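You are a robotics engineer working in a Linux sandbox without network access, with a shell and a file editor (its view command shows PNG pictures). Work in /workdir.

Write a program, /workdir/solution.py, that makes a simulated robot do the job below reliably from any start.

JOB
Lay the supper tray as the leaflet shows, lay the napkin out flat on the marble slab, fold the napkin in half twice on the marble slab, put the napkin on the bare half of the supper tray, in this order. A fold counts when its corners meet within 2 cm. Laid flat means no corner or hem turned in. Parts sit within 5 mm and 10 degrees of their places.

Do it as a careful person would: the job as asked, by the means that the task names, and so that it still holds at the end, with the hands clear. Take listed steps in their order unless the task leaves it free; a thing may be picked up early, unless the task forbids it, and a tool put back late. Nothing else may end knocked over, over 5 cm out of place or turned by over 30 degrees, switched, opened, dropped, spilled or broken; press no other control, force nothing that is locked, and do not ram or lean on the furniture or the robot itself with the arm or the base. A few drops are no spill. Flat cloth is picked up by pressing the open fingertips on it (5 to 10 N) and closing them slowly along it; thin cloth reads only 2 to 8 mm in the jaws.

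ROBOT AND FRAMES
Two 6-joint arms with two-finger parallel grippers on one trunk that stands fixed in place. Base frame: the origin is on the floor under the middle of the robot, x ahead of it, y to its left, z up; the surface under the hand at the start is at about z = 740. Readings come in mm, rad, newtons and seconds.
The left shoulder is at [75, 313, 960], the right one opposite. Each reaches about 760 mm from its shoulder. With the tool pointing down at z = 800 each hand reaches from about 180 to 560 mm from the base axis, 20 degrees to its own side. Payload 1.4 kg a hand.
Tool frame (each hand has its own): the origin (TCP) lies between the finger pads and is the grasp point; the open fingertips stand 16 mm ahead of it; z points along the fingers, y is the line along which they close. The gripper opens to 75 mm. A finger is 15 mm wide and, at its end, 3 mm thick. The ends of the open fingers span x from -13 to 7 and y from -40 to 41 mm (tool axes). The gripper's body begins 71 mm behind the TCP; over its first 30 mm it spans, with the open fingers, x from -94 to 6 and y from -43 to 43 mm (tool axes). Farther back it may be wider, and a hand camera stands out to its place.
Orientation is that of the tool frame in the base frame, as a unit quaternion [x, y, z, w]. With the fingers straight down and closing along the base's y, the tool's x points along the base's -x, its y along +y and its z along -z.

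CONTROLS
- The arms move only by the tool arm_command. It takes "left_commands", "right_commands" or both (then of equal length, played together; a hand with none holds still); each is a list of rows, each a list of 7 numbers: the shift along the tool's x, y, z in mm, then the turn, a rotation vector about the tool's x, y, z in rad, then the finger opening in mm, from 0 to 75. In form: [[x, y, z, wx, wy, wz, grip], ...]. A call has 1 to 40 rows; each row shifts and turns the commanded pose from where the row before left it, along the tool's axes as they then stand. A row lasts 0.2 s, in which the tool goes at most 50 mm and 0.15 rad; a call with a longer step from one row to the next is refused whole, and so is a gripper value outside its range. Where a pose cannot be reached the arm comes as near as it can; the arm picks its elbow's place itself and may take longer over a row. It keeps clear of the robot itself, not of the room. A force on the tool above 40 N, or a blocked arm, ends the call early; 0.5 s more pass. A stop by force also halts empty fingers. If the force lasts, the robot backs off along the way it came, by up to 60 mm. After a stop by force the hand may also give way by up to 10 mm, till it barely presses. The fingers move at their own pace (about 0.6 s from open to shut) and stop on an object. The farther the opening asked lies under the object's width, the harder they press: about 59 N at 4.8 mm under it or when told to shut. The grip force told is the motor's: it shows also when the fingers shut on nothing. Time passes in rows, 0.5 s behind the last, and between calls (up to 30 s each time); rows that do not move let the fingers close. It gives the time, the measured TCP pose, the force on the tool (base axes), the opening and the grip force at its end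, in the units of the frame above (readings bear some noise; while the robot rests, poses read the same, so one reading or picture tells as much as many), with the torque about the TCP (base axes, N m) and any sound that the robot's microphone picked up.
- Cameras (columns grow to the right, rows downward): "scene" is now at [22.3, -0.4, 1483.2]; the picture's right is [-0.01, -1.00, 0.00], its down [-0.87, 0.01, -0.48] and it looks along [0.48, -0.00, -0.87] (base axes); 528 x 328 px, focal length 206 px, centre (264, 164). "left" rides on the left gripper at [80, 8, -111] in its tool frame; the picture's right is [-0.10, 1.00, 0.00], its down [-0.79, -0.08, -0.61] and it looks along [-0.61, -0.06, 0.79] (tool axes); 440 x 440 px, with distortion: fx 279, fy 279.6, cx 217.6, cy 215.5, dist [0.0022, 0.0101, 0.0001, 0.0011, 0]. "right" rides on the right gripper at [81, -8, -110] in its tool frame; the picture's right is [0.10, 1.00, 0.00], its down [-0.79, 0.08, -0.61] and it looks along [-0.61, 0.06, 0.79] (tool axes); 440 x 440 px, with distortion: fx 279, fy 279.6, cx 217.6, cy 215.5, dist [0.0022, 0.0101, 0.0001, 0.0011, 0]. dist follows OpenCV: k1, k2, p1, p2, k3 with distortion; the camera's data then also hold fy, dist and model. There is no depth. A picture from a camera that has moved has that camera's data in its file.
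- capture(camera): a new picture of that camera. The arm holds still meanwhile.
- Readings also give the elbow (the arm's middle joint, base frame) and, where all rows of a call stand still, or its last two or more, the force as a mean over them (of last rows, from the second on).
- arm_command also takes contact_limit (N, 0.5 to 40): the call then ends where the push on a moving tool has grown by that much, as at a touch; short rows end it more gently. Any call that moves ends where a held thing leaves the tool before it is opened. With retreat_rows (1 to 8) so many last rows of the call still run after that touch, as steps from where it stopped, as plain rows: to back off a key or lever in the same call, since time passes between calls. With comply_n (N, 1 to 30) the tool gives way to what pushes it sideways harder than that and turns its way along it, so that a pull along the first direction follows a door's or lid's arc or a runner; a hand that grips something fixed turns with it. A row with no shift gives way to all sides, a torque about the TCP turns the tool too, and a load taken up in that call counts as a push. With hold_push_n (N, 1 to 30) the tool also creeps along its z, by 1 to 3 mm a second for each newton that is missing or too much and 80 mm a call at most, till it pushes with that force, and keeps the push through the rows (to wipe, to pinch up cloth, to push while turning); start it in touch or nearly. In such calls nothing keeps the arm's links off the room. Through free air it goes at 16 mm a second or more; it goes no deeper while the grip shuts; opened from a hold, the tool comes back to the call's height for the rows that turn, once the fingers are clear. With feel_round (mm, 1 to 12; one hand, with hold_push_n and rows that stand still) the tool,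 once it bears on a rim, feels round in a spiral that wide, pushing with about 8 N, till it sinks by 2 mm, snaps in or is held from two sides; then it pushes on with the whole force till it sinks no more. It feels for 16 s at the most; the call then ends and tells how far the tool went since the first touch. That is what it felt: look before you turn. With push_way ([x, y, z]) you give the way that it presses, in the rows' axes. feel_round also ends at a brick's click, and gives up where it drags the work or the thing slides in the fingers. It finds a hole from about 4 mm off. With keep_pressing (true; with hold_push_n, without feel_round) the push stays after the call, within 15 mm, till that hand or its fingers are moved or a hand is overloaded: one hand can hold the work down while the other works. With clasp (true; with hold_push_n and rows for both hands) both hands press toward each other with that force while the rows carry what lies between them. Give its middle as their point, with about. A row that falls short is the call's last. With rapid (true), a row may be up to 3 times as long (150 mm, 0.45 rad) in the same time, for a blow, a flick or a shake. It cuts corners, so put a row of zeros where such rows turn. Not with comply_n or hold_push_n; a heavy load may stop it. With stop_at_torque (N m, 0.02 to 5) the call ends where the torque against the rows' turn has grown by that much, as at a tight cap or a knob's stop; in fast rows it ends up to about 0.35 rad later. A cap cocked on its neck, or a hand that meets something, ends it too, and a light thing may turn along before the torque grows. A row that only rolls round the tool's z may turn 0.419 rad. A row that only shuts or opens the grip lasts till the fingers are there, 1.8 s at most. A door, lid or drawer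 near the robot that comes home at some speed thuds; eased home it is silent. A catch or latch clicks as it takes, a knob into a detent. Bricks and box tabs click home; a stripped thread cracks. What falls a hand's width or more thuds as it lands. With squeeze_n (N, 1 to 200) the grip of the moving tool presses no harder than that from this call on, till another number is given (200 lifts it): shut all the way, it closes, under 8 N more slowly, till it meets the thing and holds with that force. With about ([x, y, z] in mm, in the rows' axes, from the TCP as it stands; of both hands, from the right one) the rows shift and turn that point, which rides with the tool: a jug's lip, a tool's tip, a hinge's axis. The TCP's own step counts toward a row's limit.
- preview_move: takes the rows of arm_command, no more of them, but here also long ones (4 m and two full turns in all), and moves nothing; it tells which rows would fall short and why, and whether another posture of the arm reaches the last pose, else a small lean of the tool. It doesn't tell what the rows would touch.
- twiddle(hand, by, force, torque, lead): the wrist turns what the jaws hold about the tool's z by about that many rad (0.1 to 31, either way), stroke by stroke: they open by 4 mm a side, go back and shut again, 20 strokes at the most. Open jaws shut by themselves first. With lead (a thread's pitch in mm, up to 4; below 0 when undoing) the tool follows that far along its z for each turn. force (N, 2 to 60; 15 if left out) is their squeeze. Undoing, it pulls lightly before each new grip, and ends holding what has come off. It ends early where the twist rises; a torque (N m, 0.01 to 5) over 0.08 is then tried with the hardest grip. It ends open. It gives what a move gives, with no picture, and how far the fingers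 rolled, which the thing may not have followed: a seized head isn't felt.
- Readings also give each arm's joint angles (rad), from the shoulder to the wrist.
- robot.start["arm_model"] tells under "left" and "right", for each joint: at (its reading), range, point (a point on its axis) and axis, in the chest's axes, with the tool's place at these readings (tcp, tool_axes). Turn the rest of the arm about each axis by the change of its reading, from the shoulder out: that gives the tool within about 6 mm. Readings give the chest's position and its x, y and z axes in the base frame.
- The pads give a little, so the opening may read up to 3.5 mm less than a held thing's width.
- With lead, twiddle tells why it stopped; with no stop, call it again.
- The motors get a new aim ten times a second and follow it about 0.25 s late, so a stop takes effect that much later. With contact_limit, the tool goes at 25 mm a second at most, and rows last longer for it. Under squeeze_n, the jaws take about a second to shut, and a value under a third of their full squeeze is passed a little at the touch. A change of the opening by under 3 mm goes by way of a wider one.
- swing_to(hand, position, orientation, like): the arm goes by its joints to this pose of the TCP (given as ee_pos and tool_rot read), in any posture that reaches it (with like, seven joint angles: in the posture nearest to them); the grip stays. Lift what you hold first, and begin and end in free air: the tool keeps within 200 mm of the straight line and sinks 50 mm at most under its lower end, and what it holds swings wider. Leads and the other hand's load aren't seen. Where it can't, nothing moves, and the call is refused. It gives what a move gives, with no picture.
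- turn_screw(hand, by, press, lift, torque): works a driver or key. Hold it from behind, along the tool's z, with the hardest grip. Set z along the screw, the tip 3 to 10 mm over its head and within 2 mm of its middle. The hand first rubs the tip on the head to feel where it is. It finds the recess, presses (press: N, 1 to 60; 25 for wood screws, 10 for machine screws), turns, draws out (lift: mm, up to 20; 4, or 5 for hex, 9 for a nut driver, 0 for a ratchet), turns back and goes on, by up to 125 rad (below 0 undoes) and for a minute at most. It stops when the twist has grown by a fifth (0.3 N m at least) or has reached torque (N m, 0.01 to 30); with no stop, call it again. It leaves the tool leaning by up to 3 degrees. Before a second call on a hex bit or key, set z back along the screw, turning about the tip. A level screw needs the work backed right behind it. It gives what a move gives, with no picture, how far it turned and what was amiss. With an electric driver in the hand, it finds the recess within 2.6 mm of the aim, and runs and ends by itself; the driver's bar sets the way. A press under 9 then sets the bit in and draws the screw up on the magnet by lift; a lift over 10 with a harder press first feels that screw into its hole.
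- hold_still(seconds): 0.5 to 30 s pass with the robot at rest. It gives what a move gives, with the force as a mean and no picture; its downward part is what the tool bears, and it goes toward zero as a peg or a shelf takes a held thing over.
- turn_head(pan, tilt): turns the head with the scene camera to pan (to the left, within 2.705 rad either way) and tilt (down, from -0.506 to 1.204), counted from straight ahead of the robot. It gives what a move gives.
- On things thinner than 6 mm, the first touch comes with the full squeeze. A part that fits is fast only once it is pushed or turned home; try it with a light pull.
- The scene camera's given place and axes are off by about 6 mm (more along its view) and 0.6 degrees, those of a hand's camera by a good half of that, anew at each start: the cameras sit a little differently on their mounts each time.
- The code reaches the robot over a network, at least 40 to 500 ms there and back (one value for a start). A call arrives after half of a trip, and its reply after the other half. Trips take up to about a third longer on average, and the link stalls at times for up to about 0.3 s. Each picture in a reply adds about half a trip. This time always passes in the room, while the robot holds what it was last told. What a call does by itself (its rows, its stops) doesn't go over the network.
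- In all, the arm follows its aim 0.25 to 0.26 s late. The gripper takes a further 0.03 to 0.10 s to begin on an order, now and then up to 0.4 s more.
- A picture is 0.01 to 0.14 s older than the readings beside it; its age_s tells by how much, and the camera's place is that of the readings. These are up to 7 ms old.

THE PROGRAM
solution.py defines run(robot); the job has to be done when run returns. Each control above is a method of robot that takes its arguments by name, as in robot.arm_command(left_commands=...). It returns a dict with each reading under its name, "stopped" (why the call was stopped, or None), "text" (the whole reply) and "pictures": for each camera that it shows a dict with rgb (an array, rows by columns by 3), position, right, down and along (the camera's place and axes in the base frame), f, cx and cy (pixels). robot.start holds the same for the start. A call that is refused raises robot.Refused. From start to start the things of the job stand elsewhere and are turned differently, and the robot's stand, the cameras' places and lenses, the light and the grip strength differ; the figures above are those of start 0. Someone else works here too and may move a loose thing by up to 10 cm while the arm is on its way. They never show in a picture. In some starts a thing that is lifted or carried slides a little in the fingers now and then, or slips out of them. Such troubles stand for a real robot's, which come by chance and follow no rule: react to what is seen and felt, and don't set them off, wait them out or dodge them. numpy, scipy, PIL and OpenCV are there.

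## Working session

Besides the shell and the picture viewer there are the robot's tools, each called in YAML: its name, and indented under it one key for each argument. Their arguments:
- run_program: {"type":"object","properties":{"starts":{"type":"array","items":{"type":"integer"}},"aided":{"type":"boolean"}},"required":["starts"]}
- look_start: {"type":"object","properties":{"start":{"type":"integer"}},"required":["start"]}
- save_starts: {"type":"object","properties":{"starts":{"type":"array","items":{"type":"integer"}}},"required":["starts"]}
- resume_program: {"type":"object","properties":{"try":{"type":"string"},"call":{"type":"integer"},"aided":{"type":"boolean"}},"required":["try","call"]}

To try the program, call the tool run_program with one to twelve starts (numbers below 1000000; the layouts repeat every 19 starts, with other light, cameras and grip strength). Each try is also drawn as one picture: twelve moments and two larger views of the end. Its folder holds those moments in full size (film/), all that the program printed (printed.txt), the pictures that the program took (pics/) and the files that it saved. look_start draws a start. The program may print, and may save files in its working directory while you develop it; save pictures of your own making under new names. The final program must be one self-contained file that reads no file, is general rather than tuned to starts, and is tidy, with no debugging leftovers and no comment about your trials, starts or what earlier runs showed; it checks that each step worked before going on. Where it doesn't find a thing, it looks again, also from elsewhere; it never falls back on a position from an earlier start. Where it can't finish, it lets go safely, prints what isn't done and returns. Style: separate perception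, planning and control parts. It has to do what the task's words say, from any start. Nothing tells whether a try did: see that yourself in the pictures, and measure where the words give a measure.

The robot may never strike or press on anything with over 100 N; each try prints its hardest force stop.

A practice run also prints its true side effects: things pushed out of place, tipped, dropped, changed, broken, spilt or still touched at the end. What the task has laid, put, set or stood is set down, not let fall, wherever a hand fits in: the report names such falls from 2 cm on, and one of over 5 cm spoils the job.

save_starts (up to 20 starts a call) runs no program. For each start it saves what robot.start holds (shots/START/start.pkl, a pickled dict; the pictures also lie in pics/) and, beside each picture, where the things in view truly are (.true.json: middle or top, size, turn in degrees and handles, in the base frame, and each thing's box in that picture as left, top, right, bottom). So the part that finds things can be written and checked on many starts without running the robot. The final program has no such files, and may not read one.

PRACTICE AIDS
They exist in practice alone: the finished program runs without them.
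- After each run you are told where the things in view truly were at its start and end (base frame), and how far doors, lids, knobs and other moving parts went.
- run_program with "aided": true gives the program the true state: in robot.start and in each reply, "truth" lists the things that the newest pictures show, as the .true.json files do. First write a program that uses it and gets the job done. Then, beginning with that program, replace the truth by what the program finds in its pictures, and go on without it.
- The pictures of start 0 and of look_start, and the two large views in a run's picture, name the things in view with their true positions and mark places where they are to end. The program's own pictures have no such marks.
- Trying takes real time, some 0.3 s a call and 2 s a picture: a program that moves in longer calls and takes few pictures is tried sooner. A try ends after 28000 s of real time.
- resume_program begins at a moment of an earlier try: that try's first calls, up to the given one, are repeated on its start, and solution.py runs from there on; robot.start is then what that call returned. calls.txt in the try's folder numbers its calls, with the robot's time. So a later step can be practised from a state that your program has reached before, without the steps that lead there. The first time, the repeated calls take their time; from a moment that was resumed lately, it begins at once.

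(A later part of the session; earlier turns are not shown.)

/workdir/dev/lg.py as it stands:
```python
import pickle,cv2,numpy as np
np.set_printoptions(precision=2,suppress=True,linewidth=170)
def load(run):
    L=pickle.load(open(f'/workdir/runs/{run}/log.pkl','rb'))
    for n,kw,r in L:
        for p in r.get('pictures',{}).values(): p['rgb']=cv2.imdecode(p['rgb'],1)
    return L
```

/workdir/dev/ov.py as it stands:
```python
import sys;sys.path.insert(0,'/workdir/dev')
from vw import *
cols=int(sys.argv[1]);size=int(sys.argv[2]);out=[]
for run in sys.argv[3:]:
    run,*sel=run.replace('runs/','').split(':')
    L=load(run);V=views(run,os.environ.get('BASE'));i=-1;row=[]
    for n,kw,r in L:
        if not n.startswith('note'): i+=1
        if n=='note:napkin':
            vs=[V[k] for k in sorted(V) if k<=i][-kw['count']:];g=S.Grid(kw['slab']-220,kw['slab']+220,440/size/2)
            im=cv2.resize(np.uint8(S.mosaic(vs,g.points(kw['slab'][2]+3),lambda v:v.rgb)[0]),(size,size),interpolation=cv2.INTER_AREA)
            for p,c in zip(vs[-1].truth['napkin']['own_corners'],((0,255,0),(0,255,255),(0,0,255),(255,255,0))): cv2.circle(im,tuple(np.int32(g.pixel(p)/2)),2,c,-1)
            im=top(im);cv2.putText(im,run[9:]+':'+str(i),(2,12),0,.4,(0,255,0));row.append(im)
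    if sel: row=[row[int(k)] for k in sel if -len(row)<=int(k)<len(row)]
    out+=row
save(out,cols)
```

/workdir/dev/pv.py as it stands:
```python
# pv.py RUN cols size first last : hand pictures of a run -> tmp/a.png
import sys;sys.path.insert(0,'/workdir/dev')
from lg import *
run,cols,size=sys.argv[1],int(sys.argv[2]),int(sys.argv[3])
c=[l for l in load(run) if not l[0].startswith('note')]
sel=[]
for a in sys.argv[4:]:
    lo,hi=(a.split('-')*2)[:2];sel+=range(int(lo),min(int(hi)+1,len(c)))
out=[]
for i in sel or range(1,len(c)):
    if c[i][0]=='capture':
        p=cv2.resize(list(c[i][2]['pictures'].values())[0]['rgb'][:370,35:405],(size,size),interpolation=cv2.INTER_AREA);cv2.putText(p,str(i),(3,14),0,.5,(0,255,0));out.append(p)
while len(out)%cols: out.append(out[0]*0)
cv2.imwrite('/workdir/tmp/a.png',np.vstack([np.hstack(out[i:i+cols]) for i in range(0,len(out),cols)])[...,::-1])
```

```bash
cd /workdir && python3 dev/ov.py 8 200 025_start10:-4:-3:-2:-1 025_start13:-4:-3:-2:-1 025_start14:-4:-3:-2:-1 025_start17:-4:-3:-2:-1 025_start26:-4:-3:-2:-1 025_start29:-4:-3:-2:-1 025_start32:-4:-3:-2:-1 025_start33:-4:-3:-2:-1 025_start7:-4:-3:-2:-1 025_start8:-4:-3:-2:-1; cat runs/025_start10/out.txt | cut -c1-200; python3 -c "import mujoco; print(mujoco.__version__)"; pip list 2>/dev/null | head -50
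```

```text
37 cal 0.2537813785273405 1954
37 variant 2
42 LOOK 0.31 [211  65 218 205] [43  6  4 19 19  7 22 29] [353 291   1 363 166   1 297 111   1 220 259   1] 0.32 800.0
48 pinch [(3.5, -39, 0)] [369 280   8] [369 278  19 372 177   1 296 104   1 222 260   1] 0.31 794.0
54 LOOK 0.43 [169 155 268 222] [23  2 18 24  8 11 25 10] [467 331   3 453 217   1 353 102  11 307 280  10] 0.43 792.0
63 pinch [(1.9, 96, -20), (1.9, 116, 25)] [320 246  10 352 144  12] [469 335   2 448 216   1 374 120  21 311 285  19] 0.4 791.0
69 landed [494 270  13 494 107  18] [90, 97] [259 298  12 245  80   1 502  86  34 491 348  20] 0.74 778.0
75 swept [532 272   6 530 112  19] [259 298  12 245  80   1 538  82   1 499 354  10] 0.82 778.0
83 LOOK 0.82 [293 290 278 206] [ 5 10 21  8  3  9 10  5] [259 298  12 245  80   1 537  80   1 499 354  10] 0.81 778.0
89 pressed 2 [504 362  -1] [259 298  12 245  80   1 537  80   1 499 354  10] 0.81 778.0
90 patted [259 298  12 245  80   1 537  80   1 499 355  10] 0.81 778.0
96 pressed 3 [244 286  -2] [249 301   0 245  80   1 537  80   1 498 356  10] 0.83 779.0
97 patted [253 301  10 245  80   1 537  80   1 498 356  10] 0.83 779.0
103 LOOK 0.82 [285 288 280 211] [ 6  7 27  8  4 13 10  3] [253 301  10 245  80   1 537  80   1 498 356  10] 0.83 779.0
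112 pinch [(1.9, 84, -20), (1.6, 84, 24)] [266 254   9 261 118   8] [275 301  20 262  91  22 525  72   1 492 354  10] 0.78 777.0
113 apex [347 275  83 341 125  91] far [255. 242.] moved [ -5. -14.] [355 323  95 342  99 105 524  72   1 493 354  10] 0.55 851.0
116 low [472 289  15 441 138   7] [479 333  24 437 114  21 518  73   1 493 354  10] 0.43 782.0
117 pull -4 [491 293  10 462 142  16] [498 339  19 457 120  33 518  73   1 499 354  10] 0.41 778.0
118 pull 10 [505 294  10 470 144   3] [511 339  20 465 121  18 521  73   1 511 353  10] 0.41 777.0
120 landed [505 294  10 470 144   3] [84, 91] [511 339  20 465 121  18 521  73   1 511 353  10] 0.41 777.0
126 swept [543 301   8 506 153  21] [554 327  13 475 125  21 520  73   1 511 353  10] 0.42 774.0
134 LOOK 0.41 [133 291 129 249] [11  8 26  3  4  7 19 11] [551 327  12 460 115   7 517  70   1 512 353  10] 0.42 775.0
140 pinch [(2.2, -14, 0)] [447 105   3] [552 321  12 455 115   9 498  79  23 514 347  10] 0.38 774.0
141 apex [459 183  75] far [256.] moved [-6. -6.] [551 321  12 462 198  65 517 170  94 514 347  10] 0.28 843.0
143 low [475 318  18] [553 321   6 493 306   3 536 318  39 514 348  10] 0.21 780.0
144 pull -4 [480 332  15] [556 325   4 491 313   2 540 332  35 515 349  10] 0.2 777.0
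145 pull 10 [483 346  16] [558 327   1 492 323   2 542 346  38 515 350  10] 0.21 778.0
146 landed [483 346  16] [-16] [558 327   1 492 323   2 542 346  38 515 350  10] 0.21 778.0
150 swept [486 382   9] [558 328   1 491 323   2 547 364  16 516 350   9] 0.23 773.0
155 LOOK 0.23 [167 155 114 130] [15 18  1 16  9  8 11  7] [558 328   1 491 323   2 547 364  16 516 350   9] 0.23 773.0
161 pinch [(2.9, -3, 0)] [488 250   9] [565 329   1 501 309   3 561 349  13 520 346   8] 0.21 785.0
163 landed [ 290 -152   25] [2] [364 -55   9 305 -95  12 364 -46  23 320 -45  14] 0.2 791.0
167 swept [ 289 -177   25] [364 -54   9 305 -97  12 366 -52  23 319 -46  15] 0.23 784.0
172 LOOK 0.2 [109 129 179 133] [ 2  1  4 32  4  4 24 16] [364 -50   9 302 -88  13 366 -46  21 319 -39  15] 0.23 783.0
3.10.0
```

View /workdir/tmp/a.png

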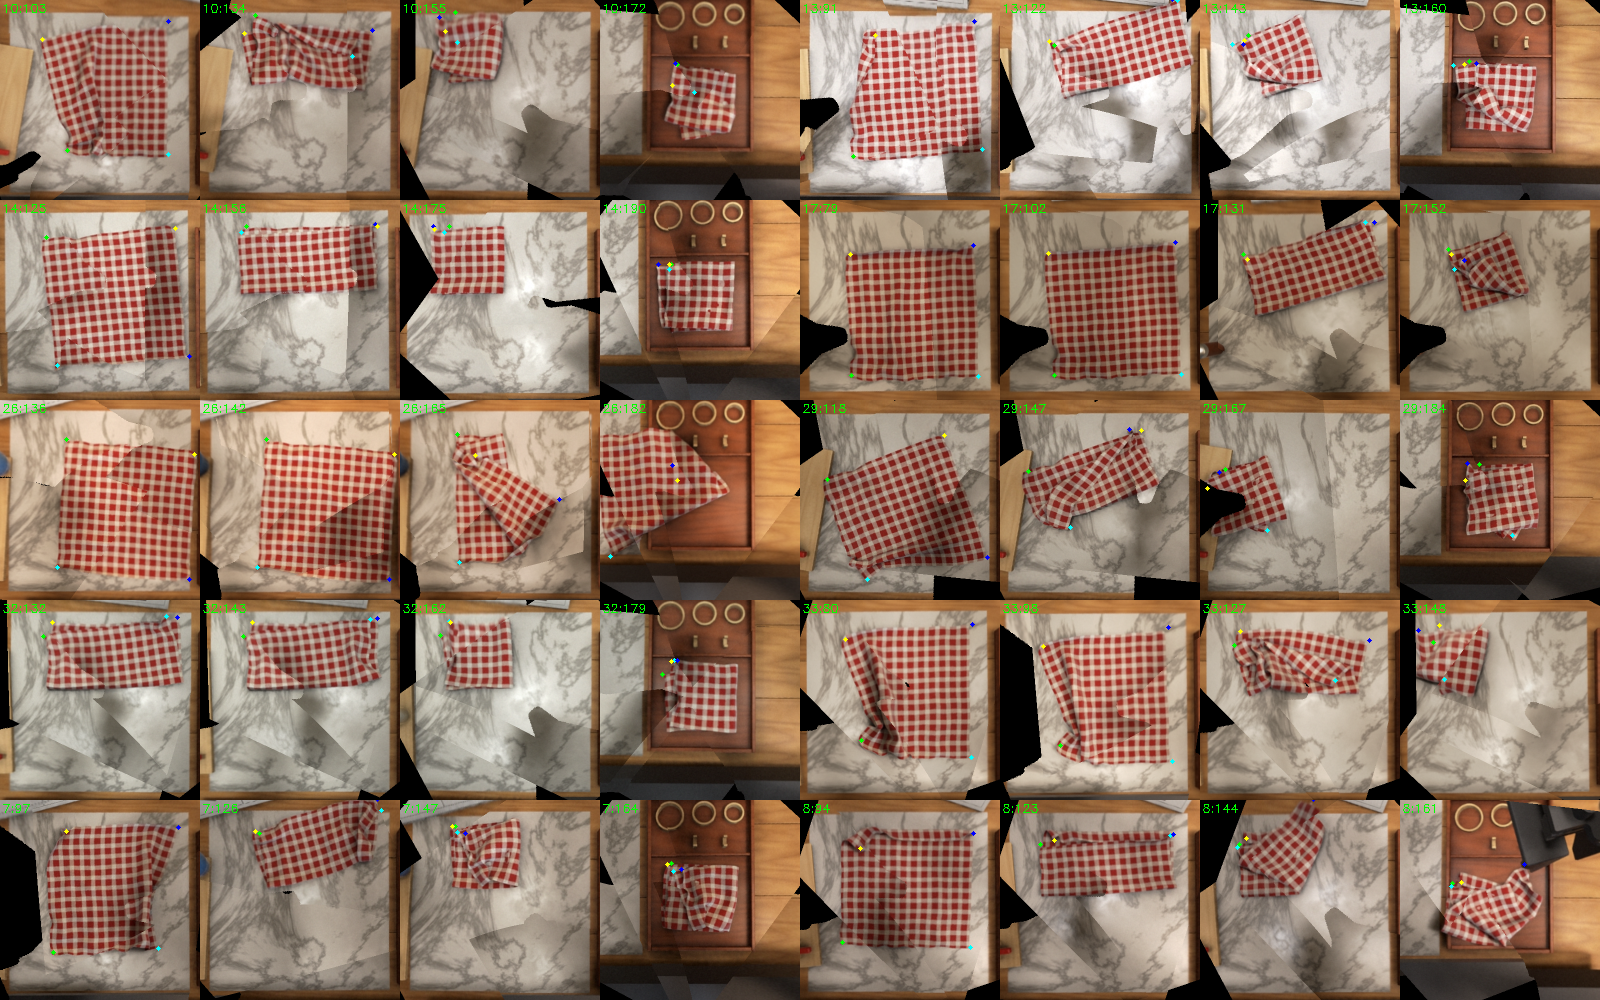

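```bash
cd /workdir && for r in 14 32; do sed -n '/^1[0-9][0-9] /p' runs/025_start$r/out.txt | cut -c1-170; echo; done; grep -n "apex\|landed" runs/025_start17/out.txt | cut -c1-40; python3 dev/pv.py 025_start14 6 300 130-146 160-170; cp tmp/a.png tmp/b.png; python3 dev/pv.py 025_start17 6 300 84-94 106-120;  python3 -c "
import cv2,numpy as np
a=cv2.imread('tmp/a.png');b=cv2.imread('tmp/b.png');cv2.imwrite('tmp/a.png',np.vstack([b,a]))"
```

```text
105 LOOK 0.98 [294 292 275 289] [ 7 13  5  1  4  7  2  4] [502 397   2 226 372  16 240  82   5 515 117  15] 0.95 756.0
111 pressed 1 [526 124   2] [502 397   2 226 372  16 240  82   5 524 112   0] 0.95 756.0
112 patted [502 397   2 226 372  16 240  82   5 522 113  11] 0.96 756.0
118 pressed 3 [223 369   3] [502 397   2 215 372   7 240  82   5 522 113  11] 0.96 752.0
119 patted [502 397   2 220 373  13 240  82   5 522 113  11] 0.96 755.0
125 LOOK 0.99 [293 292 280 289] [5 9 4 0 3 7 2 2] [502 397   2 220 373  13 240  82   5 522 113  11] 0.96 755.0
134 pinch [(1.7, 86, -14), (2.0, 92, 15)] [245 333  10 255 142  10] [500 391   2 248 380  24 240  91  22 513 108  12] 0.89 765.0
135 apex [321 348  85 336 151  92] far [259. 258.] moved [-11.   1.] [504 390   2 326 392  97 330  97 102 511 108  11] 0.66 847.0
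138 low [457 361  18 472 161  19] [509 390   2 468 404  29 493 121  31 509 108  11] 0.52 771.0
139 pull -4 [476 363  12 486 164   7] [512 391   2 486 405  22 505 135  31 524 116  11] 0.5 771.0
140 pull 10 [491 366  12 500 167  18] [526 396   2 501 409  23 521 124  26 521 114  12] 0.49 768.0
142 landed [491 366  12 500 167  18] [86, 116] [526 396   2 501 409  23 521 124  26 521 114  12] 0.49 768.0
148 swept [529 373  10 534 176  19] [525 398   2 511 410   1 539 121  11 531 116  10] 0.51 755.0
156 LOOK 0.51 [140 296 149 295] [ 7  4 13  6  3  3  3  3] [526 397   2 513 408   2 532 113  10 526 110   9] 0.51 755.0
162 pinch [(3.5, 4, 0)] [455 137   3] [526 389   2 512 399   1 526 109  11 518 109   9] 0.48 757.0
163 apex [451 217  77] far [265.] moved [-8. -9.] [526 389   2 512 399   1 525 193  86 516 192  83] 0.35 830.0
165 low [445 369  21] [526 389   2 512 400   2 519 347  37 510 344  28] 0.24 777.0
166 pull -4 [448 385  15] [526 390   2 512 400   2 519 361  35 511 357  25] 0.24 775.0
167 pull 10 [448 399  14] [527 391   2 513 402   2 521 375  35 512 371  25] 0.23 775.0
168 landed [448 399  14] [4] [527 391   2 513 402   2 521 375  35 512 371  25] 0.23 775.0
170 swept [445 436   0] [526 391   1 513 402   1 527 427   1 519 423   3] 0.28 758.0
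175 LOOK 0.28 [150 165 145 159] [4 6 7 2 2 3 8 2] [527 391   1 513 402   1 527 427   1 519 423   4] 0.28 758.0
181 pinch [(2.0, 0, 0)] [450 287   8] [527 390   1 513 400   1 524 425   1 519 411   3] 0.27 764.0
183 landed [ 287 -102   24] [0] [365  13   9 353  17   9 365  42  10 362  25  12] 0.27 775.0
185 swept [ 289 -128   22] [365  13   9 353  17   9 364  42  11 365  17  10] 0.29 775.0
190 LOOK 0.26 [151 164 146 140] [ 2  4 13 13  3  9  9  2] [365  13   9 353  17   9 364  42  11 365  18  10] 0.28 772.0

103 LOOK 0.94 [286 282 281 276] [ 6  3 10  5  3  3  5  2] [242 334   7 244  51   6 537  62   3 521 334  10] 0.95 752.0
112 pinch [(1.4, 90, -10), (1.6, 91, 19)] [259 283  12 260 104   9] [238 326   9 285  88  32 521  50   3 518 329  11] 0.88 772.0
113 apex [338 295  85 343 108  93] far [258. 245.] moved [ -2. -15.] [299 328  80 372  80 105 522  50   3 519 329  11] 0.67 846.0
116 low [469 299  16 452 110  23] [464 344   3 475  84  40 522  50   3 519 329  11] 0.53 780.0
117 pull -4 [491 301  10 468 114  20] [491 349   1 492  83  36 521  50   3 527 328   9] 0.5 776.0
118 pull 10 [505 301  12 485 114  22] [508 350   3 507  82  38 521  50   3 537 327   9] 0.49 778.0
120 landed [505 301  12 485 114  22] [90, 93] [508 350   3 507  82  37 521  50   3 537 327   9] 0.49 778.0
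126 swept [543 304  10 520 120  17] [505 354   4 548  83  11 547  59   1 535 334   8] 0.49 759.0
132 LOOK 0.49 [143 277 144 294] [5 1 5 5 4 5 5 3] [505 354   4 548  83  11 547  59   1 535 334   8] 0.49 759.0
138 pinch [(0.0, 3, 4)] [465  80   3] [504 354   4 548  79   7 544  60   1 535 334   8] 0.48 758.0
138 TROUBLE the fingers closed on nothing
143 LOOK 0.49 [147 282 143 283] [11  5  5  4  9  7  5  4] [504 354   4 543  75   6 545  60   1 535 334   8] 0.48 762.0
149 pinch [(2.3, 2, 4)] [466  83   6] [504 354   4 544  77  11 539  60   1 535 334   8] 0.47 766.0
150 apex [460 164  78] far [252.] moved [0. 0.] [504 354   4 541 177  88 536 144  77 535 334   8] 0.34 845.0
152 low [455 291  20] [504 354   4 530 313  22 534 295  25 535 335   8] 0.26 783.0
153 pull -4 [456 305  16] [505 357   5 533 323  21 536 304  27 535 337   7] 0.26 780.0
154 pull 10 [458 319  16] [506 361   6 536 336  21 538 318  28 535 340   8] 0.25 779.0
155 landed [458 319  16] [2] [506 361   6 536 336  21 538 318  28 535 340   8] 0.25 779.0
157 swept [455 355   7] [507 361   5 537 340  10 535 339  23 535 339   8] 0.26 764.0
162 LOOK 0.23 [146 136 135 143] [10  1  4  1  2  6  6  6] [507 361   5 537 340  10 535 339  23 535 339   8] 0.26 764.0
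168 pinch [(10.8, 4, 0)] [464 228   7] [502 365   5 534 346   8 532 343  19 532 346   7] 0.24 767.0
170 landed [ 289 -158   26] [2] [343 -17  12 373 -40  14 372 -45  25 370 -36  15] 0.24 784.0
174 swept [ 292 -180   31] [343 -17  13 373 -42  13 373 -49  25 370 -36  16] 0.27 767.0
179 LOOK 0.24 [139 139 133 159] [3 0 6 9 6 2 5 3] [343 -17  13 373 -43  12 373 -50  25 370 -37  16] 0.27 767.0

7:67 landed [497 225  16 497  47  18] [9
18:112 apex [344 258  84 358  41  89] fa
22:119 landed [503 270  10 523  56  14] 
26:138 apex [509 116  75] far [244.] mov
30:143 landed [470 247  11] [7] [527 292
34:160 landed [ 340 -204   24] [3] [410 
```

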